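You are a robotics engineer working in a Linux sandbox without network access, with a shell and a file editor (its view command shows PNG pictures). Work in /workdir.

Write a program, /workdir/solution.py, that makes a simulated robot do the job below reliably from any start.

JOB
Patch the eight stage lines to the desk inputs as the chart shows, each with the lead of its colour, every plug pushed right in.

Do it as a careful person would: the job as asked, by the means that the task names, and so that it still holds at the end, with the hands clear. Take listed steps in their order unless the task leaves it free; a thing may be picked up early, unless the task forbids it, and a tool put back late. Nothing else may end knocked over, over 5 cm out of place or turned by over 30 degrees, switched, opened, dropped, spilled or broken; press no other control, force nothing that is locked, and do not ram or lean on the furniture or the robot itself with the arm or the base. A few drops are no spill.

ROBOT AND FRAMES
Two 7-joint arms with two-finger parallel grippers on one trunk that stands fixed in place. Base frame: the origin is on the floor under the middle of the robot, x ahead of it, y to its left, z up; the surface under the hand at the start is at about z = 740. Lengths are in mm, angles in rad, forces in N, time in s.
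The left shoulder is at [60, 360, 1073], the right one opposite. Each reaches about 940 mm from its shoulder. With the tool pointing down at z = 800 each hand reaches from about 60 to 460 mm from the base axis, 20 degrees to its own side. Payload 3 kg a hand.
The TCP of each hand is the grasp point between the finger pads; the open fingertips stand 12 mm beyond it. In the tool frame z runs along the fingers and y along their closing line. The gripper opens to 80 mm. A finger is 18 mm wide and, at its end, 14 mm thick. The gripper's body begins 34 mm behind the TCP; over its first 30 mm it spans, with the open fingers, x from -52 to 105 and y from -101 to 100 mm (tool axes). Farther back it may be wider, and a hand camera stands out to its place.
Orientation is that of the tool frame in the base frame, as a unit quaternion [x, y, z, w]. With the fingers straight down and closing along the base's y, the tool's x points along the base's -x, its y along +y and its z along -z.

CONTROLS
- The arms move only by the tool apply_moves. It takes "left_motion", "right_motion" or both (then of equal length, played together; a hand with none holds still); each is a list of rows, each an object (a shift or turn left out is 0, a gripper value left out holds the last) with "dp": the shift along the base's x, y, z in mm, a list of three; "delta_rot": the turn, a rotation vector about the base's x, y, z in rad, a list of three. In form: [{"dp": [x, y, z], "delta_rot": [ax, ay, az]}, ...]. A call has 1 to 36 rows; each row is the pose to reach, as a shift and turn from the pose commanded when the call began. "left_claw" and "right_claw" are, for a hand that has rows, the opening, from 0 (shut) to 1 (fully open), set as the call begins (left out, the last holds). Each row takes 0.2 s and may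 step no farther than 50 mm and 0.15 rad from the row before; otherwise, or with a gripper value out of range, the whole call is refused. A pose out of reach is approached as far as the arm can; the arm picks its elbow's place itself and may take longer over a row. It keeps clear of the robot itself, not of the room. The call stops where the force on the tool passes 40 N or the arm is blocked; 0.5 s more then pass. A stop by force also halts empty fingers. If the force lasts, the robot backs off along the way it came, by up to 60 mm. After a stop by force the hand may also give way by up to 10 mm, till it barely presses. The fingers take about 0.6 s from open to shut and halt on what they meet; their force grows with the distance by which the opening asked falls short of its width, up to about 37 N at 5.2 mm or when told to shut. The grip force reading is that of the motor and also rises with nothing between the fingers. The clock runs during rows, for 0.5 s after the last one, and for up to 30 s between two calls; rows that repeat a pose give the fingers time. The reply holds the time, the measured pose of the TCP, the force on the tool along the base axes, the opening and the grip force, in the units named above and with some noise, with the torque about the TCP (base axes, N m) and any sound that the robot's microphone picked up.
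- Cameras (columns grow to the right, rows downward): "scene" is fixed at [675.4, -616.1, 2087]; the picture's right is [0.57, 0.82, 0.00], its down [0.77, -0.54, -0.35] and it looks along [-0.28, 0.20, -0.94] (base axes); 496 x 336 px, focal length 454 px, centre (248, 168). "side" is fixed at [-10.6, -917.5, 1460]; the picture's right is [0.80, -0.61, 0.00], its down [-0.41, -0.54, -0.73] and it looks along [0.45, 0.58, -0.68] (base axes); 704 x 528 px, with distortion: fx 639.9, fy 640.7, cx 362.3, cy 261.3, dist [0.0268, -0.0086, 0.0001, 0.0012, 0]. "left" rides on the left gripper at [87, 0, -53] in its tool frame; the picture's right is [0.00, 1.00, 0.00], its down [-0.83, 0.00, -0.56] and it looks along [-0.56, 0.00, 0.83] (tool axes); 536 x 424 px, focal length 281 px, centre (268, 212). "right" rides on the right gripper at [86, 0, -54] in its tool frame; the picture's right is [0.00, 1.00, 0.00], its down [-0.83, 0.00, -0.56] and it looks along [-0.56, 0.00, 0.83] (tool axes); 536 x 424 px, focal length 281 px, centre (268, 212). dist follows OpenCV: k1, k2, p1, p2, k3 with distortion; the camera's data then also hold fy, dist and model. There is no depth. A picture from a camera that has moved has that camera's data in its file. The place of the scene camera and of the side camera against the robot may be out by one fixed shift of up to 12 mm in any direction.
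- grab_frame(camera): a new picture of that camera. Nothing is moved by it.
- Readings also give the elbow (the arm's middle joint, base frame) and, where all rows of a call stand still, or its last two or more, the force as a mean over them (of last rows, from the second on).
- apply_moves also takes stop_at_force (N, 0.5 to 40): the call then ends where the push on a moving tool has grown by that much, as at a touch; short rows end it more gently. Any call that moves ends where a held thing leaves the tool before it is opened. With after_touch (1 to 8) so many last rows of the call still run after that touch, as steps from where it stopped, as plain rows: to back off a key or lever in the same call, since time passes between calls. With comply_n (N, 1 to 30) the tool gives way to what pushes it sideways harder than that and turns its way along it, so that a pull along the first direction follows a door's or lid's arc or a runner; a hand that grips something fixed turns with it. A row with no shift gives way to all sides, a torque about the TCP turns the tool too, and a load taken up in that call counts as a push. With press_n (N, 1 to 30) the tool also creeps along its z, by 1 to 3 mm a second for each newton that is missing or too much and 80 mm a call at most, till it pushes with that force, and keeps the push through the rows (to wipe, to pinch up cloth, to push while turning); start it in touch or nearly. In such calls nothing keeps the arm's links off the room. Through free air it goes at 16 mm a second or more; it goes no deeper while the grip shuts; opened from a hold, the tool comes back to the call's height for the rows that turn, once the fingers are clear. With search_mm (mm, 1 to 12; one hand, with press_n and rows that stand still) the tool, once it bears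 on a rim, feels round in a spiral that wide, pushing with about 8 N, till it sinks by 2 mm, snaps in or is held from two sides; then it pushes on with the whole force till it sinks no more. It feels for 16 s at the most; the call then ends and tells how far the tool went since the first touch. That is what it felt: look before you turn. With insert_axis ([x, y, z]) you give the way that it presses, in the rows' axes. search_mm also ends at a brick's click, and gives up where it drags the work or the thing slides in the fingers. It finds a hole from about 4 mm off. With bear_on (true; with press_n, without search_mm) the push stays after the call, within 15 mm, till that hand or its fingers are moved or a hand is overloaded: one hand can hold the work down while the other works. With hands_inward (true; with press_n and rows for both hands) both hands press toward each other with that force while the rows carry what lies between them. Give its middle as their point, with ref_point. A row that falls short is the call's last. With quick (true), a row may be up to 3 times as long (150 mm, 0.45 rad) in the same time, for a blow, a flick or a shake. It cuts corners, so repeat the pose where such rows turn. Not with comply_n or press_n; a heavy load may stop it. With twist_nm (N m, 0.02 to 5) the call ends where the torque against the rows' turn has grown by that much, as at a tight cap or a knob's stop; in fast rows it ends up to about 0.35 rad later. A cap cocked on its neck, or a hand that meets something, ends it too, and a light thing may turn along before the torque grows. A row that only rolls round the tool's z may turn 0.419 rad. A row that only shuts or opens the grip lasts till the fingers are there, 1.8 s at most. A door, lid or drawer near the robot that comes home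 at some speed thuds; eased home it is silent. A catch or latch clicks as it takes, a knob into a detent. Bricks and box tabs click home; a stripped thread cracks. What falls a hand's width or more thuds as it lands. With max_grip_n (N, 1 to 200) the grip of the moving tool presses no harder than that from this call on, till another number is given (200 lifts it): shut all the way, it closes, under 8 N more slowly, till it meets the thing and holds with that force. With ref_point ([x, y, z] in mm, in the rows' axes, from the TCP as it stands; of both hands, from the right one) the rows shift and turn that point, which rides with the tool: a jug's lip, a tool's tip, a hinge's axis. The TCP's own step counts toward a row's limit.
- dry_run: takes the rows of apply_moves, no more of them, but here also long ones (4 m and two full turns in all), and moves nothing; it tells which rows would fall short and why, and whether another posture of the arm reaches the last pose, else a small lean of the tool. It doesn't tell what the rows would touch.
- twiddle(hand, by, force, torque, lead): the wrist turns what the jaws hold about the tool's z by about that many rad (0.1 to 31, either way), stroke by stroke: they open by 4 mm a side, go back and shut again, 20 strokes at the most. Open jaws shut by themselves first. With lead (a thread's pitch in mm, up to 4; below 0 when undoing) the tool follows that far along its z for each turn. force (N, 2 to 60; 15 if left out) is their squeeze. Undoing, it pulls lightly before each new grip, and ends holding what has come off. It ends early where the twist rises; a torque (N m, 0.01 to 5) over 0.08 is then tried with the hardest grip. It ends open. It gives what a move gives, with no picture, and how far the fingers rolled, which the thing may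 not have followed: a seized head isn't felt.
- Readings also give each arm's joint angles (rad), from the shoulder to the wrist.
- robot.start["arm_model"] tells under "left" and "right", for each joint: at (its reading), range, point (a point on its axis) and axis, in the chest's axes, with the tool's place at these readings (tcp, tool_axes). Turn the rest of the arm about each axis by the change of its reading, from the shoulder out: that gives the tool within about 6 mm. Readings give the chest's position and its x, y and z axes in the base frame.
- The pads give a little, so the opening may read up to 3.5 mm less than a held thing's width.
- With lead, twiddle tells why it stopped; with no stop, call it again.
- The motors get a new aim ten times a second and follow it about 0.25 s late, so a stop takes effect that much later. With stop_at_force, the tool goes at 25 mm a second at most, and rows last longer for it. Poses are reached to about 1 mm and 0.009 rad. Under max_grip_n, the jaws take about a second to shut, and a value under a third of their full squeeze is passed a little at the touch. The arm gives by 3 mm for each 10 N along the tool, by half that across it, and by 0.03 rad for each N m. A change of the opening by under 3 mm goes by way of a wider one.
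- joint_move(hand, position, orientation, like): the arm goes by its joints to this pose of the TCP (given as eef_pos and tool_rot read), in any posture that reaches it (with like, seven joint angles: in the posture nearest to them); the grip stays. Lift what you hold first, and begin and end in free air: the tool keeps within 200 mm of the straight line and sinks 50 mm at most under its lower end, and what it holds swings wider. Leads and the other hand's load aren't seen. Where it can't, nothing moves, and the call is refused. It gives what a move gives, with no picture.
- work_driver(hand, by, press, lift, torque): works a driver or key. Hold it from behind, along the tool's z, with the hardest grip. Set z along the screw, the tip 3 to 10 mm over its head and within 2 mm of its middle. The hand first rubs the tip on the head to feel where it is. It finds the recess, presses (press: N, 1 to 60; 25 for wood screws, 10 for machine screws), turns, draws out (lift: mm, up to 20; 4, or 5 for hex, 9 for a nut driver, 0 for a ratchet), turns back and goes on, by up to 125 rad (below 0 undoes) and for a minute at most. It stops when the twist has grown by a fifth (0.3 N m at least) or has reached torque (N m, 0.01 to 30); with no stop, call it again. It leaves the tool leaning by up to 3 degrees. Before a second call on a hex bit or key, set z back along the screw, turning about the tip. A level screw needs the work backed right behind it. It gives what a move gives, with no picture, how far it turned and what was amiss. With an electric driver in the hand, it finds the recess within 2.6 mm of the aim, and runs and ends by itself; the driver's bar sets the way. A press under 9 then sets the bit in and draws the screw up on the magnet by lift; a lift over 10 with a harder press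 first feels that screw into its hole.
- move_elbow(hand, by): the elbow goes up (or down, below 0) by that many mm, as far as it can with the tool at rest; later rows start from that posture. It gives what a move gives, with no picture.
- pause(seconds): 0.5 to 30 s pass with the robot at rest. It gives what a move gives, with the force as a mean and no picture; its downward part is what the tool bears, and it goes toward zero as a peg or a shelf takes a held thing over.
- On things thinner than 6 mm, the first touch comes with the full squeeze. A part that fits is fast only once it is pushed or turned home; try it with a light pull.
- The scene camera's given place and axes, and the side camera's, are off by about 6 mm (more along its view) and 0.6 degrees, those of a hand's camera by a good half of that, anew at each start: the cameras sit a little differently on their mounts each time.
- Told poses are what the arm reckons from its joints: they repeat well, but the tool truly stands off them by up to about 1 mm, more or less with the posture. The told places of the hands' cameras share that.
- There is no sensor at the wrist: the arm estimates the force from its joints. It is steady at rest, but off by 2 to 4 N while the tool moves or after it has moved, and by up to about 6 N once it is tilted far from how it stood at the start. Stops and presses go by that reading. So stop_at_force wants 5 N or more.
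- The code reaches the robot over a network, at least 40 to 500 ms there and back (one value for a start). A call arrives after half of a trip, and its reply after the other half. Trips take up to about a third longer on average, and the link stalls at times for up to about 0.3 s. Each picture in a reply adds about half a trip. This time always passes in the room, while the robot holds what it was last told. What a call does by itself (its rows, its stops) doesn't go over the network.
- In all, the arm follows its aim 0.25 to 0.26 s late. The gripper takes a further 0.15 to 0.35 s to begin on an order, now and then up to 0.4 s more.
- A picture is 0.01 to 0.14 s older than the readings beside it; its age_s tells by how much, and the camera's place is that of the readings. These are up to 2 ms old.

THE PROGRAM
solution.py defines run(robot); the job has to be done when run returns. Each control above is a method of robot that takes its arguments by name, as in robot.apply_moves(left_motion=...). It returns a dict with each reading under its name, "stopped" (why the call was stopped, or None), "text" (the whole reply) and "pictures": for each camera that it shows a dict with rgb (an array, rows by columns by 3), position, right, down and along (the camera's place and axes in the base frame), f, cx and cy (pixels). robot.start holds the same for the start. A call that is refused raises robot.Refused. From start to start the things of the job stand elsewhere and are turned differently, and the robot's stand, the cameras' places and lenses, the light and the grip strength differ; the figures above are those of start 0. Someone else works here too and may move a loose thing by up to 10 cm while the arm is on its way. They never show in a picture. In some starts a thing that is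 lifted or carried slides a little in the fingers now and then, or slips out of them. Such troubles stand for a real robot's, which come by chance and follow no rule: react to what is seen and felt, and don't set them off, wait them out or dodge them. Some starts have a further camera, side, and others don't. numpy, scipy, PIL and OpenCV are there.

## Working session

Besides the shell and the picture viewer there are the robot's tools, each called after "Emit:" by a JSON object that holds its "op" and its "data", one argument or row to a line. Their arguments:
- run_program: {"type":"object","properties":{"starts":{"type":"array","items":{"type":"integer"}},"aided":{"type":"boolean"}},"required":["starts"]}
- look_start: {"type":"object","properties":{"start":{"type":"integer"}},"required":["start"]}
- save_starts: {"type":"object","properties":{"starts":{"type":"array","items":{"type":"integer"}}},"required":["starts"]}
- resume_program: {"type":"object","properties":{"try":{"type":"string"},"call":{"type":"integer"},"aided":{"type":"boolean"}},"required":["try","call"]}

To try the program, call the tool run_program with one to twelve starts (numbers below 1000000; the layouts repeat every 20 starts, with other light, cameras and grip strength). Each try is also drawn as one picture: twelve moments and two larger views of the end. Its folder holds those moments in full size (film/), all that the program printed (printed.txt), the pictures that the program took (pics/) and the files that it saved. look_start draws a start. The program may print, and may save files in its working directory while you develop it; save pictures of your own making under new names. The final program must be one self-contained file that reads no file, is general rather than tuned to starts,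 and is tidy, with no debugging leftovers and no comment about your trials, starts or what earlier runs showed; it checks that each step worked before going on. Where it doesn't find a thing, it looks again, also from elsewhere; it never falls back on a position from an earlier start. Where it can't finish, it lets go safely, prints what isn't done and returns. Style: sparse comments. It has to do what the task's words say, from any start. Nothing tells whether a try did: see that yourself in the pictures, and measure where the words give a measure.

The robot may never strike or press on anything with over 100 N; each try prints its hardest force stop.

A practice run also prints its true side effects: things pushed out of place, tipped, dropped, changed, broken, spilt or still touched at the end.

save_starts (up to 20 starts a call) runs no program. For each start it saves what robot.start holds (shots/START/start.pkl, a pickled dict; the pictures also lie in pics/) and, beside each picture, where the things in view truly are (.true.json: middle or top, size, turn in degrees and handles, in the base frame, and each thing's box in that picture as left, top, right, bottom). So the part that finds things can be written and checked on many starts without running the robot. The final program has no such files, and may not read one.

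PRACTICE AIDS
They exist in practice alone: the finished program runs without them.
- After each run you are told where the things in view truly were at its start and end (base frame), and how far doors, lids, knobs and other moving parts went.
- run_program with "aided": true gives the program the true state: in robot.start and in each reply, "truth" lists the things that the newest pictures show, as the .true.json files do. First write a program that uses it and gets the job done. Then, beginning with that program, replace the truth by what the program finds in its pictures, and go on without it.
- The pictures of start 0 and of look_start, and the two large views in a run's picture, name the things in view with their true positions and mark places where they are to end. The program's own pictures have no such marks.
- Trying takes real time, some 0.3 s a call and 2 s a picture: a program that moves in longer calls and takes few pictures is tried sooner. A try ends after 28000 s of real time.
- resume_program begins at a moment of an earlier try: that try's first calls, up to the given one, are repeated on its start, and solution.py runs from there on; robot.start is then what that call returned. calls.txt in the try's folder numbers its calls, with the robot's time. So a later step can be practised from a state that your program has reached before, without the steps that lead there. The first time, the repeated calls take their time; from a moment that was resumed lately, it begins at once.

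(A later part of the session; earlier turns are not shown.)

```bash
cd /workdir && sed -n 1,430p src/d_job.py
```

```text
LANE_X = -125.0
CARRY_Z, CLEAR_Z, CROSS_Z = 360.0, 170.0, 145.0
LIGHT_GRIP, FULL_GRIP = 12, 200
TRAIL_YAW, FAR_YAW, BACK_YAW = -60, 110, 90
OPEN_X = -146.0
FAIR_GRIP, WORST_GRIP = 5.5, 10.5
SURE = 0.5
PROUD = 2.1
LOOSE_GIVE = 2.5
SEATED_Z = GRIP_AT + 4 - SHAFT_END
PRESSED_Z = (40.0, 75.0)
SWEEP_R, PASS_R = 18.0, 15.0
# For a plug that a cable blocks: how far to turn the hand, and from which side to sweep.
RETRIES = ((50, None), (0, 90), (-50, 270), (75, 0), (0, 180), (-100, 45), (50, 225))

Grip = namedtuple('Grip', 'cost pos rot yaw tilt opening')

# How a lead's first plug is brought in: the x along which the other one is trailed, and the yaw at the jack.
Style = namedtuple('Style', 'trail_x yaw')
IN_THE_OPEN, ALONG_THE_WALL, UNDER_A_LOOP = Style(-120, -70), Style(-128, -70), Style(-100, -22)


class Trouble(Exception):
    """A step did not work."""


class OutOfReach(Trouble):
    """A loose plug cannot be taken from where it is."""


class Lost(Trouble):
    """A lead is nowhere to be seen."""


def toward_camera(yaw):
    return -np.array([np.cos(np.radians(yaw)), np.sin(np.radians(yaw)), 0.0])


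class Job:
    """Places are in the box's frame; a station is (place, yaw, tilt)."""

    def __init__(self, robot):
        self.robot = robot
        self.hand = Hand(robot, 'right')
        self.mount = np.zeros(6)
        self.box = self.desk = self.chart = self.lettering = None
        self.last_seen = {colour: [] for colour in PALETTE}
        self.seated = {}
        self.blocked, self.tugged, self.strained = set(), set(), set()
        self.missed = []
        self.carrying = False

    def note(self, *what):
        pass

    # Moving

    def here(self):
        return self.box.local(self.hand.pos)

    def station(self):
        """The hand's place, yaw and tilt; the wrist's last joint tells which way round the hand has turned."""
        x, y, z = self.hand.rot[:, 0] @ self.box.axes
        lowest = -135 - np.clip(np.degrees(self.hand.read('joint angles')[6]) + 25, -70, 70)
        return self.here(), (np.degrees(np.arctan2(-y, -x)) - lowest) % 360 + lowest, np.degrees(np.arcsin(z))

    def pose(self, place, yaw, tilt=0.0):
        return eased(self.box.world(place), self.box.tool(yaw, tilt))

    def route(self, *stations):
        """Poses from here through the stations, turning the wrist by way of the yaws between."""
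        poses, last = [], np.r_[self.station()]
        for station in stations:
            goal = np.r_[tuple(station)]
            count = int(np.ceil(max(np.linalg.norm((goal - last)[:3]) / 140, abs(goal[3] - last[3]) / 24, 1)))
            poses += [self.pose(p[:3], p[3], p[4]) for p in np.linspace(last, goal, count + 1)[1:]]
            last = goal
        return poses

    def move(self, *poses, **options):
        if not self.hand.go(*poses, **options):
            raise Trouble('the arm did not get there')

    def creep(self, *stations, limit=8):
        """Go slowly; False where something holds the hand back."""
        return self.hand.go(*self.route(*stations), stop_at_force=limit)

    def fly(self, goal, yaw, tilt=0.0, **options):
        """Take the empty hand to a station by way of a level above the leads."""
        if self.here()[2] < CLEAR_Z - 15:
            self.rise()
        over = np.r_[goal[:2], max(goal[2], CLEAR_Z)]
        self.move(*self.route((over, yaw, tilt)), **options)
        if goal[2] < over[2] and not self.creep((goal, yaw, tilt), limit=14):
            raise Trouble('the hand met something on its way down')

    def rise(self):
        """Lift the hand; where a lead has caught on it, sink, and turn or tip the hand back to shed it."""
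        (x, y, _), yaw, tilt = self.station()
        turns, tips = [(0, 45, 0), (0, 95, 0)], [(50, 0, 40)]
        ways = tips + turns if self.carrying else turns + tips
        for ahead, swing, tip in ways + [(0, -45, 0), (85, 30, 45), (85, -40, 45), (-35, 0, -10)]:
            place, now, tilt = self.station()
            if self.creep((np.r_[place[:2], max(place[2], CLEAR_Z)], now, tilt), limit=5):
                return
            self.note('snag', self.look(), [], self.here(), self.hand.read('force'))
            near = {colour for jack, colour in self.seated.items() if abs(JACKS[jack, 1] - y) < 55}
            self.tugged.update(jack for jack, colour in self.seated.items() if colour in near)
            aside = [x, y, 0] + ahead * toward_camera(yaw + swing)
            floor = 62 if self.over_box(aside, 25) else 35
            aside[2] = max(self.here()[2] - 25 - tip, floor)
            self.creep((aside, np.clip(yaw + swing, -95, 200), tip), limit=7)
        self.creep(([x, y, 80], yaw, 0), ([x, y, CLEAR_Z], yaw, 0), limit=25)

    def unwind(self):
        """Bring the elbow back over the shoulder if the arm has wound itself round."""
        joints = np.abs(self.hand.read('joint angles'))
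        if joints[1] > 1.45 or joints[2] > 1.2:
            place = [-70, np.clip(self.here()[1], -100, 100), 280]
            with suppress(Trouble):
                self.fly(place, 0)
            pos, rot = self.pose(place, 0)
            bearing = float(np.arctan2(*(pos - SHOULDER)[1::-1]))
            if self.here()[2] > CROSS_Z:
                self.hand.swing_to(pos, rot, [bearing / 2, -0.4, bearing / 2, 2.5, 0.0, 1.0, bearing])

    # Seeing

    def look(self):
        return View(self.hand.picture(), self.mount)

    def survey(self):
        """Find the box and the leads, calibrate the hand camera and read the chart."""
        Hand(self.robot, 'left').go(([330, 560, 1130], tool(0)))
        for y in (-280, -140, -420, -280):
            self.hand.go(([410, y, 1100], tool(0)))
            view = self.look()
            score, self.box = find_box(view, [500, y])
            if score > 0.5 and self.measure(view):
                break
        else:
            raise Trouble('the patch box is not in sight')
        for place, tilt in (([0, 0, 205], -22), ([-30, 40, 230], -18), ([20, -40, 190], -28), ([-40, 0, 260], -10)):
            self.fly(place, 0, tilt)
            self.chart = read_chart(self.look())
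            if self.chart:
                return
        raise Trouble('the chart cannot be read')

    def measure(self, first_view):
        views = [first_view]
        for station in (([20, 0, 110], 0, 15), ([0, 60, 110], -60, 0), ([10, 230, 170], 0, 20),
                        ([0, 90, 95], 90, 0), ([0, -70, 95], 90, 0), ([10, -230, 170], 0, 20)):
            self.move(*self.route(station), opening=80)
            views.append(self.look())
        # The first fit may be a whole jack off; it corrects the camera, and with that the search is sure.
        calibrate(views, self.box)
        mount, box, error = calibrate(views, find_box(first_view, self.box.origin)[1])
        self.note('survey', error, mount, box.origin)
        if error > 0.8:
            return False
        self.mount, self.box, self.desk = mount, box, box
        self.lettering = panel_lettering(views, box)
        for colour in PALETTE:
            found = [p for view, y in ((views[3], 240), (views[6], -240))
                     for p in self.plugs_in([view], colour, [-20, y, BOARD], 220)]
            self.last_seen[colour] = sorted(found, key=lambda p: -p.score)[:2]
        return True

    def box_in(self, view):
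        """The box as this view shows it; if it has been shifted, that is its place from now on."""
        shown = panel_print(view, self.box)[1].mean()
        if shown < 0.45:
            return self.box
        like, box = match_panel(view, self.box, self.lettering, 7, np.arange(-2.5, 2.6, 0.5))
        if like < 0.2 and shown > 0.75:
            like, box = match_panel(view, self.box, self.lettering, 130, np.arange(-40, 41, 2))
        self.note('    box', round(shown, 2), round(like, 2), self.box.local(box.origin), round(box.yaw - self.box.yaw, 2))
        if like < 0.3:
            return self.box
        if np.linalg.norm(box.world(JACKS) - self.box.world(JACKS), axis=1).max() > 4:
            self.box = box
            self.note('BOX MOVED', self.desk.local(box.origin), box.yaw - self.desk.yaw)
        return box

    def clearance(self, points, others=()):
        """Least distance from points to the box, the plugs in it, the chart and some loose plugs."""
        x, y, z = self.desk.local(points).T
        gap = np.maximum((CHART_FOOT - x) * np.cos(CHART_LEAN) + (z - BOARD) * np.sin(CHART_LEAN), np.abs(y) - CHART_END)
        x, y, z = self.box.local(points).T
        gap = np.minimum(gap, np.max([np.abs(x) - BOX_SIDE, np.abs(y) - BOX_END, z + 1], 0))
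        for jack in self.seated:
            beside = np.hypot(x - JACKS[jack, 0], y - JACKS[jack, 1]) - BARREL_R
            gap = np.minimum(gap, np.maximum(beside, z - (BOOT_END - SHAFT_END)))
        for plug in others:
            s = np.clip((points - plug.tip) @ plug.axis, 0, BOOT_END)
            radius = np.where((s > SHAFT_END - 4) & (s < BARREL_END + 4), BARREL_R, SHAFT_R)
            gap = np.minimum(gap, np.linalg.norm(points - plug.at(s), axis=1) - radius + LOOSE_GIVE)
        return gap.min()

    def plugs_in(self, views, colour, around, half, **options):
        """Loose plugs of a colour that the views show, best first."""
        good = []
        for plug in find_plugs(views, self.box.world(around), half, colour, **options):
            feat, brighter = barrel_colour(views[-1], plug)
            white, grey = (0.8, (0.42, 0.9)) if self.on_box(plug) else (0.3, (-0.6, 0.42))
            shade = {'white': brighter > white, 'grey': grey[0] < brighter < grey[1]}.get(colour, True)
            in_sight = self.clearance(np.linspace(plug.middle, views[-1].pos, 80)) > 1
            hue = colour_misfit(feat, colour) <= min(1, *(colour_misfit(feat, other) for other in PALETTE))
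            if plug.score > 0.42 and hue and shade and in_sight:
                good.append(plug)
        return good

    def plugs_about(self, view, colour, spot, half, **options):
        """Loose plugs on the board or on the box, each on the level that fits it better; best first."""
        on_box = [p for p in self.plugs_in([view], colour, [0, 0, 0], BOX_END + 30, **options)
                  if p.score > 0.51 and self.on_box(p) and not self.in_jack(view, p)]
        found = self.plugs_in([view], colour, [*spot, BOARD], half, **options) + on_box
        return distinct(view, found)

    def on_box(self, plug):
        place = self.box.local(plug.at(SHAFT_END + 5))
        return self.over_box(place, 5) and place[2] > BOARD / 4

    def in_jack(self, view, plug):
        """Whether what looks like a loose plug is one that stands in a jack."""
        alike = ('white', 'grey') if plug.colour in ('white', 'grey') else (plug.colour,)
        return any(apart(view, plug.middle, self.box.world(JACKS[jack] + 20 * UP)) < 14
                   for jack, colour in self.seated.items() if colour in alike)

    def misses(self, plug):
        return sum(np.linalg.norm(plug.middle - spot) < 12 for spot in self.missed)

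    def find_lead(self, colour):
        """The plug of a loose lead that is the easier to take; a doubtful one only if there is no other."""
        def merit(plug):
            return plug.score - 0.05 * self.misses(plug) - 0.06 * self.on_box(plug)

        spots = [self.box.local(plug.middle)[:2] for plug in self.last_seen[colour]]
        found = []
        for x, y in spots + [(LANE_X, 150), (LANE_X, -100), (0, 250), (0, -250), (40, 0), (LANE_X, 330), (LANE_X, -300)]:
            self.fly([np.clip(x + 40, -90, 40), y, CLEAR_Z], 0, 25, opening=80)
            view = self.look()
            self.box_in(view)
            seen = self.plugs_about(view, colour, (x, y), 240)
            if max(map(merit, seen), default=0) < SURE:
                seen += self.plugs_about(view, colour, (x, y), 240, slopes=(0.25, 0.5))
            found = sorted(distinct(view, found + seen), key=merit, reverse=True)[:2]
            self.note('lead', view, found)
            if found and merit(found[0]) > SURE:
                break
        if not found:
            raise Lost('the lead is not in sight')
        self.last_seen[colour] = found
        return min(found, key=lambda p: min(self.grips(p)[0].cost, WORST_GRIP) + 4 * self.misses(p) - 8 * p.score
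                   + 3 * (p.score < SURE) + 2 * self.on_box(p) + abs(self.box.local(p.middle)[0]) / 100)

    def find_partner(self, colour, anchor):
        """The loose plug of a lead whose other plug is in the anchor jack."""
        def merit(plug):
            place = self.box.local(plug.middle)
            within = 30 < np.linalg.norm((place - JACKS[anchor])[:2]) < 280 and place[0] > BOARD_EDGE - 38
            return within * (plug.score - 0.25 * (place[0] > -BOX_SIDE) - 0.1 * self.misses(plug))

        y = JACKS[anchor, 1]
        for place, yaw in (([-90, y + 110, CLEAR_Z], 0), ([-90, y - 60, CLEAR_Z], 0), ([-110, y + 120, CLEAR_Z], 90),
                           ([60, y, CLEAR_Z + 30], 0)):
            self.fly(place, yaw, 25, opening=80)
            view = self.look()
            self.box_in(view)
            found = self.plugs_about(view, colour, (place[0] - 35, y), 300, slopes=(0.05, 0.4, 0.8), count=8)
            found = sorted((p for p in found if merit(p) > 0.3), key=merit, reverse=True)
            self.note('partner', view, found)
            if found:
                return found[0]
        raise OutOfReach('the second plug is not in sight')

    def inspect(self, jacks, enough):
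        """How far at least the plug in each of these jacks stands out of it; None where no view shows it."""
        views, lifts = [], {}
        for jack in jacks:
            for yaw in (0, -45, 45, 90, -85, 140, None):
                evidence, lift = standing_out(views, self.box.world(JACKS[jack]), self.seated[jack])
                if evidence > enough * (3 if lift > PROUD else 1) or yaw is None:
                    break
                with suppress(Trouble):
                    self.fly(JACKS[jack] + 85 * toward_camera(yaw) + CLEAR_Z * UP, yaw, 5, opening=80)
                views.append(self.look())
                self.box_in(views[-1])
                self.note('inspect', views[-1], [])
            lifts[jack] = lift - 0.9 / evidence if evidence else None
            self.note('    stands', JACK_NAMES[jack], round(evidence, 2), lift)
        return lifts

    # Handling

    @staticmethod
    def over_box(place, margin=0):
        return abs(place[0]) < BOX_SIDE + margin and abs(place[1]) < BOX_END + margin

    def grip_at(self, aim, yaw, tilt, roll, opening, floor, others, cost):
        """The grip at a point that keeps the fingertips above the floor; want of room adds to its cost."""
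        yaw = (yaw + 125) % 360 - 125
        rot = self.box.tool(yaw, tilt, roll)
        aim = aim - rot[:, 2] * (PAD_DEPTH - 1.5)
        fingers = FINGER_POINTS[opening] @ rot.T
        x, _, z = self.desk.local(aim + fingers).T
        least = max(floor - (z + BOARD_THICKNESS * (x < BOARD_EDGE)).min(), 0)
        cost += abs(roll) / 10 + max(42 - opening, 0) / 25 + (opening < 20) + max(abs(yaw + self.box.yaw - 35) - 135, 0) / 12
        grips = []
        for back in (least, least + 1.2, least + 2.5):
            pos = aim - rot[:, 2] * back
            body = pos + HAND_POINTS @ rot.T
            room = min(self.clearance(body), self.box.local(body)[:, 2].min() - BOARD - 8)
            tight = 3 * max(1.5 - room, 0) + 2 * max(3 - self.clearance(pos + fingers, others), 0)
            folded = max(218 - wrist_room(pos - 20 * rot[:, 2], rot), 0) / 5
            grips.append(Grip(cost + tight + folded + 0.35 * max(back - 1.5, 0) ** 2, pos, rot, yaw, tilt, opening))
            if room > 1.5:
                break
        return min(grips, key=lambda g: g.cost)

    def lie(self, plug):
        """The yaw that has the camera on a plug's cable side, the plug's slope and the level under it."""
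        x, y, z = plug.axis @ self.box.axes
        return np.degrees(np.arctan2(-y, -x)), np.degrees(np.arcsin(z)), 0.0 if self.on_box(plug) else BOARD

    def grips(self, plug, others=()):
        """Ways to grip a plug with the camera on the cable's side, best first."""
        heading, slope, ground = self.lie(plug)
        grips = []
        for skew, droop, roll in product((0, -15, 15, -30, 30), (0, -6, 12, 26, 42), (0, -4, 4, -8, 8, -14, 14, -21, 21)):
            cost = (abs(skew) + abs(droop)) / 14 + 0.6 * (skew > 0)
            grips += [self.grip_at(plug.at(GRIP_AT), heading + skew, min(slope, 30) - droop, roll, opening, ground + 0.8,
                                   others, cost) for opening in ((46,) if skew else (42, 26, 21, 18))]
            if grips[0].cost < 0.1:
                break
        return sorted(grips, key=lambda g: g.cost)

    def rough_grips(self, plug, others):
        """Ways to get enough hold of a plug to move it: from the tip's side, or by the ends of its barrel."""
        heading, _, ground = self.lie(plug)
        across, tilts = unit(np.cross(UP, plug.axis)), (0, -12, 12, -25, 25)
        grips = [self.grip_at(plug.at(s), heading + skew, tilt, roll, opening, ground + 0.8, others, abs(tilt) / 14)
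                 for s, skew, tilt, roll, opening in product((42, 55), (0, 180), tilts, (0, -8, 8, -16, 16), (26, 21))]
        top = np.r_[plug.at(47)[:2], self.box.origin[2] + ground + 2 * BARREL_R]
        grips += [self.grip_at(top + aside * across, heading + side * (90 + skew), tilt, 0, 52,
                               ground + 9.2, others, 2 + (abs(tilt) + abs(skew)) / 14 + abs(aside) / 4)
                  for side, skew, aside, tilt in product((1, -1), (0, -15, 15, -30, 30), (0, -4, 4, -7, 7), tilts)]
        return sorted(grips, key=lambda g: g.cost)

    def look_closely(self, plug):
        """A plug and its neighbours as a look from its side and one along it show them."""
        place, grip = self.box.local(plug.middle), self.grips(plug)[0]
        above = self.box.local(grip.pos) + 115 * UP
        self.fly(above, grip.yaw - np.copysign(75, grip.yaw), -5, opening=42)
        side = self.look()
        self.note('side', side, [])
        if not self.creep((above, grip.yaw, np.clip(grip.tilt, 0, 15)), limit=10):
            raise Trouble('the hand met something above the plug')
        view = self.look()
        around = np.r_[place[:2], 0 if self.on_box(plug) else BOARD]
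        lifts = (-BOARD_THICKNESS, 0, 10) if place[0] < BOARD_EDGE + 25 else (0, 10)
        for views in ([side, view], [view], [side]):
            alike = self.plugs_in(views, plug.colour, around, 60, slopes=(0, 0.14, 0.3, 0.55, 0.8),
                                  lifts=lifts if len(views) > 1 else (0,), count=4)
            near = [p for p in alike if np.linalg.norm((p.middle - plug.middle)[:2]) < 22 and p.axis @ plug.axis > 0.5]
            if near:
                break
        self.note('pick', view, near)
        if not near:
            raise Trouble('the plug is not where it was seen')
        others = alike + [p for p in find_plugs([view], self.box.world(around), 70) if p.score > 0.52]
        return near[0], [p for p in others if np.linalg.norm((p.middle - near[0].middle)[:2]) > 14]

    def take(self, grips, worst):
        """Shut the fingers lightly in the first of these grips that the arm can reach; False if there is none."""
        for grip in [g for g in grips if g.cost < worst][:15]:
            if abs(grip.yaw - self.station()[1]) > 65:
                self.fly(self.box.local(grip.pos) + 115 * UP, grip.yaw)
            way = [eased(grip.pos + 90 * UP, grip.rot), eased(grip.pos - 50 * grip.rot[:, 2], grip.rot),
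                   (grip.pos - 20 * grip.rot[:, 2], grip.rot), (grip.pos, grip.rot)]
            if self.hand.can_reach(*way):
                break
        else:
            self.note('no grip', [round(g.cost, 1) for g in grips[:1]])
            return False
        self.note('grip', round(grip.cost, 1), self.box.local(grip.pos), np.array(grip[3:]))
        self.hand.go(*way, opening=grip.opening, stop_at_force=12)
        if np.linalg.norm(self.hand.measured()[0] - grip.pos) > 4 and 40 < grip.opening < 50:
            self.hand.go(*way[-2:], opening=grip.opening - 17, stop_at_force=12)
        if np.linalg.norm(self.hand.measured()[0] - grip.pos) > 5:
            raise Trouble('the hand met something above the plug')
        if not self.hand.go(opening=0, max_grip_n=LIGHT_GRIP):
            self.hand.shift(UP, opening=0, hold=5)
        self.carrying = self.hand.read('gripper_width') > 11
        return True

    def handy_turn(self, plug):
        """By how much to turn a plug that is put down in the open, so that it is easy to grip there."""
        def effort(swing):
            axis = self.box.axes @ toward_camera(heading + swing)
            awkward = max(abs((heading + swing + 155) % 360 - 180) - 85, 0)
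            return self.grips(Plug(spot - 50 * axis, axis))[0].cost + abs(swing) / 30 + awkward / 10

        heading, yaw = self.lie(plug)[0], self.station()[1]
        spot = self.box.world([OPEN_X, self.box.local(plug.middle)[1], BOARD + BARREL_R])
        return min((swing for swing in range(-125, 126, 25) if -95 <= yaw + swing <= 190), key=effort)

    def pick(self, plug):
        """Grip a plug by its barrel. One that lies badly is only taken hold of, to be put down in the open."""
        self.missed.append(plug.middle)
        plug, others = self.look_closely(plug)
        grips = self.grips(plug, others)
        if not self.take(grips, FAIR_GRIP):
            if self.take(self.rough_grips(plug, others), WORST_GRIP):
                self.note('rough', self.look(), [])
                self.let_go(self.handy_turn(plug))
                raise Trouble('the plug had to be moved first')
            if not self.take(grips, WORST_GRIP):
                raise OutOfReach('the plug lies where the hand cannot grip it')
        if self.hand.read('gripper_width') > 15:
            self.hand.shift(12 * UP + 8 * plug.axis, hold=4, stop_at_force=8)
        self.check_hold()
        self.missed.clear()

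    def check_hold(self):
        if not 11 < self.hand.read('gripper_width') < 16:
            raise Trouble('no plug between the fingers')
```

```bash
cd /workdir && sed -n 430,813p src/d_job.py
```

```text
            raise Trouble('no plug between the fingers')

    def under_a_loop(self, jack):
        return any(np.prod(JACKS[list(self.chart[colour]), 1] - JACKS[jack, 1]) < 0
                   for colour in PALETTE if self.done(colour))

    def style(self, colour):
        """A hand that stays nearly square to the box pushes the loops of other leads back from the jack."""
        jack = self.chart[colour][1]
        if self.under_a_loop(jack):
            return UNDER_A_LOOP
        return ALONG_THE_WALL if JACKS[jack, 1] < -2 * PITCH else IN_THE_OPEN

    def wall_spot(self, colour):
        """Where along the box's near wall this lead's plugs are swung upright."""
        return min(JACKS[self.chart[colour][1], 1] + 40, 136)

    def in_lane(self, colour):
        """For the other loose leads that lie in the lane ahead of this one's spot: (nearest y, colour)."""
        points = [(self.box.local(plug.at(s)), other) for other, plugs in self.last_seen.items() if other != colour
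                  for plug in plugs for s in (0, BOOT_END)]
        return sorted((y, other) for (x, y, _), other in points if x < LANE_X + 35 and y > self.wall_spot(colour) - 70)

    def lay_out(self, colour, x):
        """Lift the whole lead, and trail its other plug along the lane before the box."""
        y = self.wall_spot(colour)
        land = max(min([y + 290, 400] + [ahead - 45 for ahead, _ in self.in_lane(colour)]), y + 140)
        (x0, y0, _), yaw, _ = self.station()
        self.last_seen[colour] = []
        self.move(*self.route(([x0, y0, CARRY_Z], yaw, 0)), step=35)
        self.move(*self.route(([LANE_X, y0, CARRY_Z], yaw, 0), ([x, land, CARRY_Z], TRAIL_YAW, 0)), hold=2)
        self.check_hold()
        self.note('hanging')
        arc = [([x, land + (y - land) * t, z], TRAIL_YAW, 0) for t, z in ((0.1, 265), (0.35, 225), (0.7, 150), (0.93, 95))]
        self.move(*self.route(*arc), step=30)
        self.check_hold()
        self.note('laid')

    def bring_round(self, y):
        """Lift a lead's second plug high enough for the hand to turn clear of the cable, and turn it."""
        (x0, y0, _), yaw, tilt = self.station()
        top = np.array([LANE_X - 10, np.clip(y0, y - 90, y + 75), 155])
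        if not self.hand.go(eased(self.hand.pos + 30 * UP, self.hand.rot), stop_at_force=8):
            raise Trouble('the lead is caught')
        for higher, swing in ((0, 10), (25, 45), (0, -35)):
            if (self.creep((top + higher * UP, np.clip(yaw + swing, -95, 200), tilt))
                    and self.creep(([top[0], (top[1] + y) / 2, 140 + higher], 0.25 * yaw, 28), ([top[0], y, 100], 0, 36))):
                return self.check_hold()
            self.note('snag', self.look(), [], self.here())
            self.check_hold()
            self.creep(([(x0 + top[0]) / 2, top[1], 80], yaw, tilt), limit=12)
        raise Trouble('the lead is caught')

    def upright(self, y):
        """Swing the plug upright in the fingers, with its tip against the box's near wall."""
        tip = np.array([-BOX_SIDE - SHAFT_R, y, -16.0])
        poses = []
        for t in (0, 0, 0.15, 0.3, 0.45, 0.6, 0.75, 0.88, 1):
            lean, rot = np.radians(50 - 48.5 * t), self.box.tool(0, 40 - 44 * t)
            pad = tip + GRIP_AT * np.array([-np.sin(lean), 0, np.cos(lean)]) - [0 if poses else 14, 0, 0]
            poses.append((self.box.world(pad) - PAD_DEPTH * rot[:, 2], rot))
        self.move(*self.route((self.box.local(poses[0][0]) + [-8, 0, 40], 0, 36)), poses[0], stop_at_force=10)
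        self.check_hold()
        self.note('at wall')
        self.move(*poses[1:], hold=1, stop_at_force=14)
        self.note('upright')
        self.hand.shift(self.box.axes @ [-6, 0, 0], hold=3, opening=0, max_grip_n=FULL_GRIP)
        self.check_hold()

    def look_at_held(self):
        """One picture, as a view in the tool's frame and as a view of the room."""
        self.check_hold()
        picture = self.hand.picture()
        return View({**picture, **self.hand.camera}, self.mount), View(picture, self.mount)

    def carry(self, colour, jack, tethered):
        """Take the upright plug to its jack, turning the hand so that the lead's loop stands untwisted."""
        far, near = JACKS[list(self.chart[colour]), 1]
        yaw = self.style(colour).yaw if not tethered else FAR_YAW if far > near else BACK_YAW
        level = CROSS_Z if tethered else 80
        (x0, y0, _), yaw0, _ = self.station()
        over = (JACKS[jack] + level * UP, yaw, 0)
        if not self.creep(([x0, y0 if tethered else JACKS[jack, 1], level], yaw0, 0), over):
            self.note('snag', self.look(), [], self.here())
            self.rise()
            if not self.creep((JACKS[jack] + CROSS_Z * UP, yaw, 0)):
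                raise Trouble('the lead is caught')
        self.lower_to(jack, yaw)

    def lower_to(self, jack, yaw):
        for _ in range(2):
            if self.creep((JACKS[jack] + 84 * UP, yaw, 0), limit=12):
                break

    def sweep(self, mouth, rot, bearing, radius, arc):
        """Push cables away from a jack with the held plug: come down beside it, cross it and go round by an arc."""
        def beside(angle, height=2.5):
            return mouth + radius * self.box.axes @ -toward_camera(bearing + angle) + height * UP, rot

        self.hand.go(beside(0, 20), beside(0), *[beside(180 + a) for a in range(0, arc + 1, 45)], stop_at_force=7)
        self.hand.go((np.r_[self.hand.pos[:2], mouth[2] + 3], rot), (mouth + 3 * UP, rot), hold=1, stop_at_force=14)

    def enter(self, colour, jack, yaw, held, bearing):
        """Set the held plug's tip into the jack; returns the pose that has the tip level with the rim."""
        for attempt, aside in enumerate((0, 0, -3, 3)):
            in_hand, view = self.look_at_held()
            plug = held_plug(held + [in_hand], colour, 0.04 if held else 0.07)
            self.note('held', in_hand, [plug], plug.tip, round(np.degrees(plug.axis[0]), 1))
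            if plug.score < 0.2 or not 46 < plug.tip[2] < 78:
                raise Trouble('the plug does not stand right in the fingers')
            rot = self.box.tool(yaw)
            rot = turn(np.cross(rot @ plug.axis, UP)) @ rot
            mouth = self.box_in(view).world(JACKS[jack]) - rot @ (plug.tip + [aside, 0, 0])
            if bearing is not None:
                self.sweep(mouth, rot, bearing, SWEEP_R, 360)
                self.note('swept', self.look(), [], bearing)
            elif jack == self.chart[colour][0] and self.under_a_loop(jack):
                self.sweep(mouth, rot, 270, PASS_R, 0)
                self.note('passed', self.look(), [])
            else:
                self.hand.go((mouth + 7 * UP, rot), hold=1, stop_at_force=14)
            self.hand.go((mouth - 12 * UP, rot), stop_at_force=10)
            depth = mouth[2] - self.hand.measured()[0][2]
            self.note('entered', round(depth, 1))
            on_a_cable = depth < -4
            if depth < 8.5 and not (on_a_cable and attempt < 2):
                self.hand.go(hold=2, press_n=18, search_mm=5, insert_axis=[0, 0, -1])
                depth, mouth[:2] = mouth[2] - self.hand.pos[2] - max(depth, 0), self.hand.pos[:2]
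            if depth >= 8.5:
                return mouth, rot
            held, bearing = [], 90 + 135 * attempt if on_a_cable else None
            self.move((mouth + 16 * UP, rot))
        raise Trouble('the plug does not find its jack')

    def push_home(self, mouth, rot):
        """Push the plug in, with a new grip if it has slid; returns at which push it snapped home, or 0."""
        for count, push in enumerate((37, 41, 45), 1):
            stopped = not self.hand.go((mouth - push * UP, rot), step=4, hold=1, stop_at_force=30)
            snapped = self.hand.heard('snap')
            if snapped or stopped or self.hand.read('force')[2] > 23:
                break
        travel = mouth - self.hand.measured()[0]
        self.note('pushed', snapped, -travel @ rot, self.hand.read('force'), count)
        if snapped or travel[2] < 22:
            return count if snapped else 0
        self.loosen()
        self.hand.go((np.r_[self.hand.pos[:2], self.box.origin[2] + SEATED_Z + 4], rot), stop_at_force=12)
        self.hand.go(opening=0, max_grip_n=FULL_GRIP, hold=2)
        snapped, height = self.hand.heard('snap'), self.hand.measured()[0][2]
        self.hand.shift(-11 * UP, step=4, hold=1, stop_at_force=24)
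        # A plug that snaps without sinking has only squashed a cable under its collar.
        snapped |= self.hand.heard('snap') and self.hand.measured()[0][2] < height - 1.5
        return count + 1 if snapped else 0

    def draw_out(self):
        """Twist the held plug out of its jack."""
        (place, yaw, _), sounds = self.station(), self.hand.sounds
        way = [(place + z * UP, yaw + swing, 0) for z, swing in ((8, -20), (18, 10), (30, -15), (52, 0))]
        self.hand.go(*self.route(*way), hold=3)
        self.hand.sounds = sounds
        self.check_hold()

    def seat(self, colour, jack, held):
        """Press the held plug home. A cable under its collar blocks it: then draw it out, turn and sweep."""
        first_yaw = self.station()[1]
        share = 1.0 if colour in self.seated.values() else 0.3
        self.hand.heard('snap')
        for count, (swing, bearing) in enumerate(((0, None), *RETRIES)):
            yaw = np.clip(first_yaw + share * swing, -90, 180)
            if count:
                self.note('blocked', self.look(), [])
                self.draw_out()
                self.creep((JACKS[jack] + 125 * UP, self.station()[1], 0), (JACKS[jack] + CROSS_Z * UP, yaw, 0))
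                self.lower_to(jack, yaw)
            pushes = self.push_home(*self.enter(colour, jack, yaw, [] if count else held, bearing))
            if pushes:
                break
        if not pushes and self.here()[2] > SEATED_Z + 6:
            self.draw_out()
            raise Trouble('the plug does not go in')
        self.seated[jack] = colour
        (self.blocked.discard if pushes else self.blocked.add)(jack)
        (self.strained.add if pushes and count + pushes > 1 else self.strained.discard)(jack)
        self.note('in', JACK_NAMES[jack], pushes > 0, count, pushes)
        self.release()
        self.unwind()

    def loosen(self):
        self.hand.go((np.r_[self.hand.pos[:2], self.hand.measured()[0][2]], self.hand.rot), opening=20, hold=3)

    def release(self):
        """Let go of a seated plug, and lift the hand out from among the leads."""
        self.loosen()
        self.carrying = False
        pos, rot = self.hand.pos, self.hand.rot
        self.hand.go((pos + 28 * UP, rot), (pos + 45 * UP + 12 * rot[:, 0], rot), stop_at_force=6)
        self.rise()

    def take_seated(self, jack, lift=0.0):
        """Grip the plug in a jack, with no cable beside it; False, with the hand clear again, if there is none."""
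        for yaw, opening in ((90, 26), (-65, 21), (40, 20), (125, 21)):
            self.fly(JACKS[jack] + 80 * UP, yaw, opening=opening)
            self.hand.go(self.pose(JACKS[jack] + (SEATED_Z + lift) * UP, yaw), stop_at_force=20)
            self.hand.go(opening=0, max_grip_n=FULL_GRIP)
            width = self.hand.read('gripper_width')
            self.note('took', yaw, width)
            if 11 < width < 13.9:
                return True
            low = self.here()[2] < SEATED_Z + lift + 6
            self.release()
            if width <= 11 and low:
                return False
        raise Trouble('cables are in the way of the plug')

    def press_home(self, jack):
        """Press on a plug from above with the shut fingers; returns the height at which they were stopped."""
        self.fly(JACKS[jack] + 100 * UP, 90, opening=0)
        self.creep((JACKS[jack] + 35 * UP, 90, 0), limit=20)
        height = self.here()[2]
        self.note('PRESS', self.look(), [], JACK_NAMES[jack], self.here(), self.hand.read('force'))
        self.tugged.discard(jack)
        self.rise()
        return height

    def pull_out(self, jack):
        """Take a plug out of its jack; if it slips from the fingers, feel whether it is still there."""
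        self.note('PULL', JACK_NAMES[jack])
        self.carrying = self.take_seated(jack, 4.0 * (jack in self.blocked))
        colour = self.seated.pop(jack)
        if not self.carrying:
            raise Trouble('the jack is empty')
        try:
            self.draw_out()
        except Trouble:
            self.let_go()
            if PRESSED_Z[0] < self.press_home(jack) < PRESSED_Z[1]:
                self.seated[jack] = colour
            raise

    def let_go(self, swing=0.0):
        """Put down whatever is held, in the open unless its lead is caught, and lift the hand clear."""
        (x, y, z), yaw, _ = self.station()
        if self.carrying and self.hand.read('gripper_width') > 4:
            lying = z < 22
            level = z + 12 * lying if x < -BOX_SIDE and z < 100 else max(z - 40, 100)
            if self.creep(([x, y, level], yaw, 0), limit=6) and self.hand.read('force')[2] > -5:
                self.creep(([OPEN_X, np.clip(y + (0 if lying else 50), -200, 250), level], yaw, 0), limit=6)
            x, y, _ = self.here()
            floor = (-22 if lying else 20) + 46 * self.over_box([x, y], 15)
            self.creep(([x, y, floor], np.clip(yaw + swing, -95, 190) if lying else np.clip(yaw, 0, 100), 0), limit=9)
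        self.carrying = False
        self.hand.go(opening=min(self.hand.read('gripper_width') + 14, 80), hold=4)
        self.rise()

    # The job

    def secure(self, enough):
        """Press in again the plugs that were tugged at or seem to stand out; returns the jacks that stay in doubt."""
        jacks = set(self.seated)
        for presses_left in (3, 2, 1, 0):
            jacks = (jacks | self.tugged) & (set(self.seated) - self.blocked)
            tugged = jacks & self.tugged if presses_left else set()
            lifts = self.inspect(sorted(jacks - tugged), enough)
            jacks = tugged | {jack for jack, lift in lifts.items() if (presses_left == 3 if lift is None else lift > PROUD)}
            for jack in sorted(jacks) if presses_left else ():
                with suppress(Trouble):
                    if self.press_home(jack) < PRESSED_Z[0]:
                        del self.seated[jack]
        return jacks

    def done(self, colour):
        return all(jack in self.seated for jack in self.chart[colour])

    def take_back(self, colour, jack):
        """Take a lead's only plug out again and lay the lead out anew; a lead that is caught goes back in."""
        self.pull_out(jack)
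        place, yaw, _ = self.station()
        if not self.creep((place + 90 * UP, yaw, 0), ([LANE_X, place[1], 260], yaw, 0), limit=6):
            self.creep((np.r_[place[:2], max(self.here()[2] - 40, place[2])], yaw, 0), (place, yaw, 0), limit=14)
            self.seat(colour, jack, [])
            raise Trouble('the lead is caught')
        self.lay_out(colour, OPEN_X)

    def plug_one(self, colour, afresh):
        """Put the lead's next plug in; afresh, take out the one that is in and lay the lead out again."""
        far, near = self.chart[colour]
        anchor = next((jack for jack in (near, far) if jack in self.seated), None)
        tethered = anchor is not None and not afresh
        self.unwind()
        if tethered:
            self.pick(self.find_partner(colour, anchor))
            self.bring_round(self.wall_spot(colour))
        elif anchor is None:
            self.pick(self.find_lead(colour))
            self.lay_out(colour, self.style(colour).trail_x)
        else:
            self.take_back(colour, anchor)
        if tethered or anchor is None:
            self.upright(self.wall_spot(colour))
        jack = far if tethered and anchor == near else near
        held = self.look_at_held()[0]
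        self.carry(colour, jack, tethered)
        self.seat(colour, jack, [held])

    def reseat(self, jack):
        colour = self.seated[jack]
        self.pull_out(jack)
        self.seat(colour, jack, [])

    def attempt(self, step, *what):
        """Take a step, and clear up after it; returns the trouble that ended it, if any."""
        outcome = None
        try:
            step(*what)
        except (Trouble, self.robot.Refused) as trouble:
            self.note('TROUBLE', self.look(), [], trouble)
            outcome = trouble
            self.let_go()
            self.unwind()
        if self.hand.heard('pop'):
            self.secure(0.3)
        return outcome

    def recheck(self, jack):
        """A plug that went in under strain may have sprung back on a cable: look, and seat it anew if so."""
        for _ in range(2):
            if jack not in self.strained or jack not in self.seated:
                return
            self.strained.discard(jack)
            if (self.inspect([jack], 0.9)[jack] or 0) > PROUD:
                self.blocked.add(jack)
                self.attempt(self.reseat, jack)

    def patch(self, colour):
        self.missed.clear()
        stuck = 0
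        for _ in range(12):
            trouble = self.attempt(self.plug_one, colour, stuck >= 3)
            for jack in self.chart[colour] if self.done(colour) else ():
                self.recheck(jack)
            if self.done(colour) or isinstance(trouble, Lost):
                return
            stuck = 0 if trouble is None else 3 if isinstance(trouble, OutOfReach) else stuck % 3 + 1

    def next_colour(self, todo):
        """From right to left, but first a lead that lies where that one is to be laid out."""
        colour = max(todo, key=lambda c: self.chart[c][1])
        lane_end = JACKS[self.chart[colour][1], 1] + 240
        return next((other for y, other in self.in_lane(colour) if other in todo and y < lane_end), colour)

    def work(self):
        """Patch all leads; returns the jacks whose plugs may not be right in."""
        self.survey()
        for _ in range(3):
            todo = [colour for colour in PALETTE if not self.done(colour)]
            while todo:
                colour = self.next_colour(todo)
                todo.remove(colour)
                self.note('=====', colour)
                self.patch(colour)
            for jack in sorted(self.blocked):
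                if jack in self.seated:
                    self.attempt(self.reseat, jack)
            self.note('===== inspection')
            self.tugged.update(self.seated)
            self.blocked |= self.secure(0.7)
            if len(self.seated) == len(JACKS) and not self.blocked:
                break
        self.note('end', self.look(), [])
        self.fly([-60, 0, 280], 0, opening=80)
        return sorted(self.blocked & set(self.seated))


def run(robot):
    job = Job(robot)
    try:
        for jack in job.work():
            print(f'Not done: the plug in jack {JACK_NAMES[jack]} may not be right in.')
    except (Trouble, robot.Refused) as trouble:
        print(f'Gave up: {trouble}.')
        if job.chart:
            job.let_go()
    left = [colour for colour in PALETTE if not (job.chart and job.done(colour))]
    print(f'Not done: these leads are not patched: {", ".join(left)}.' if left else 'All eight leads are patched.')
```

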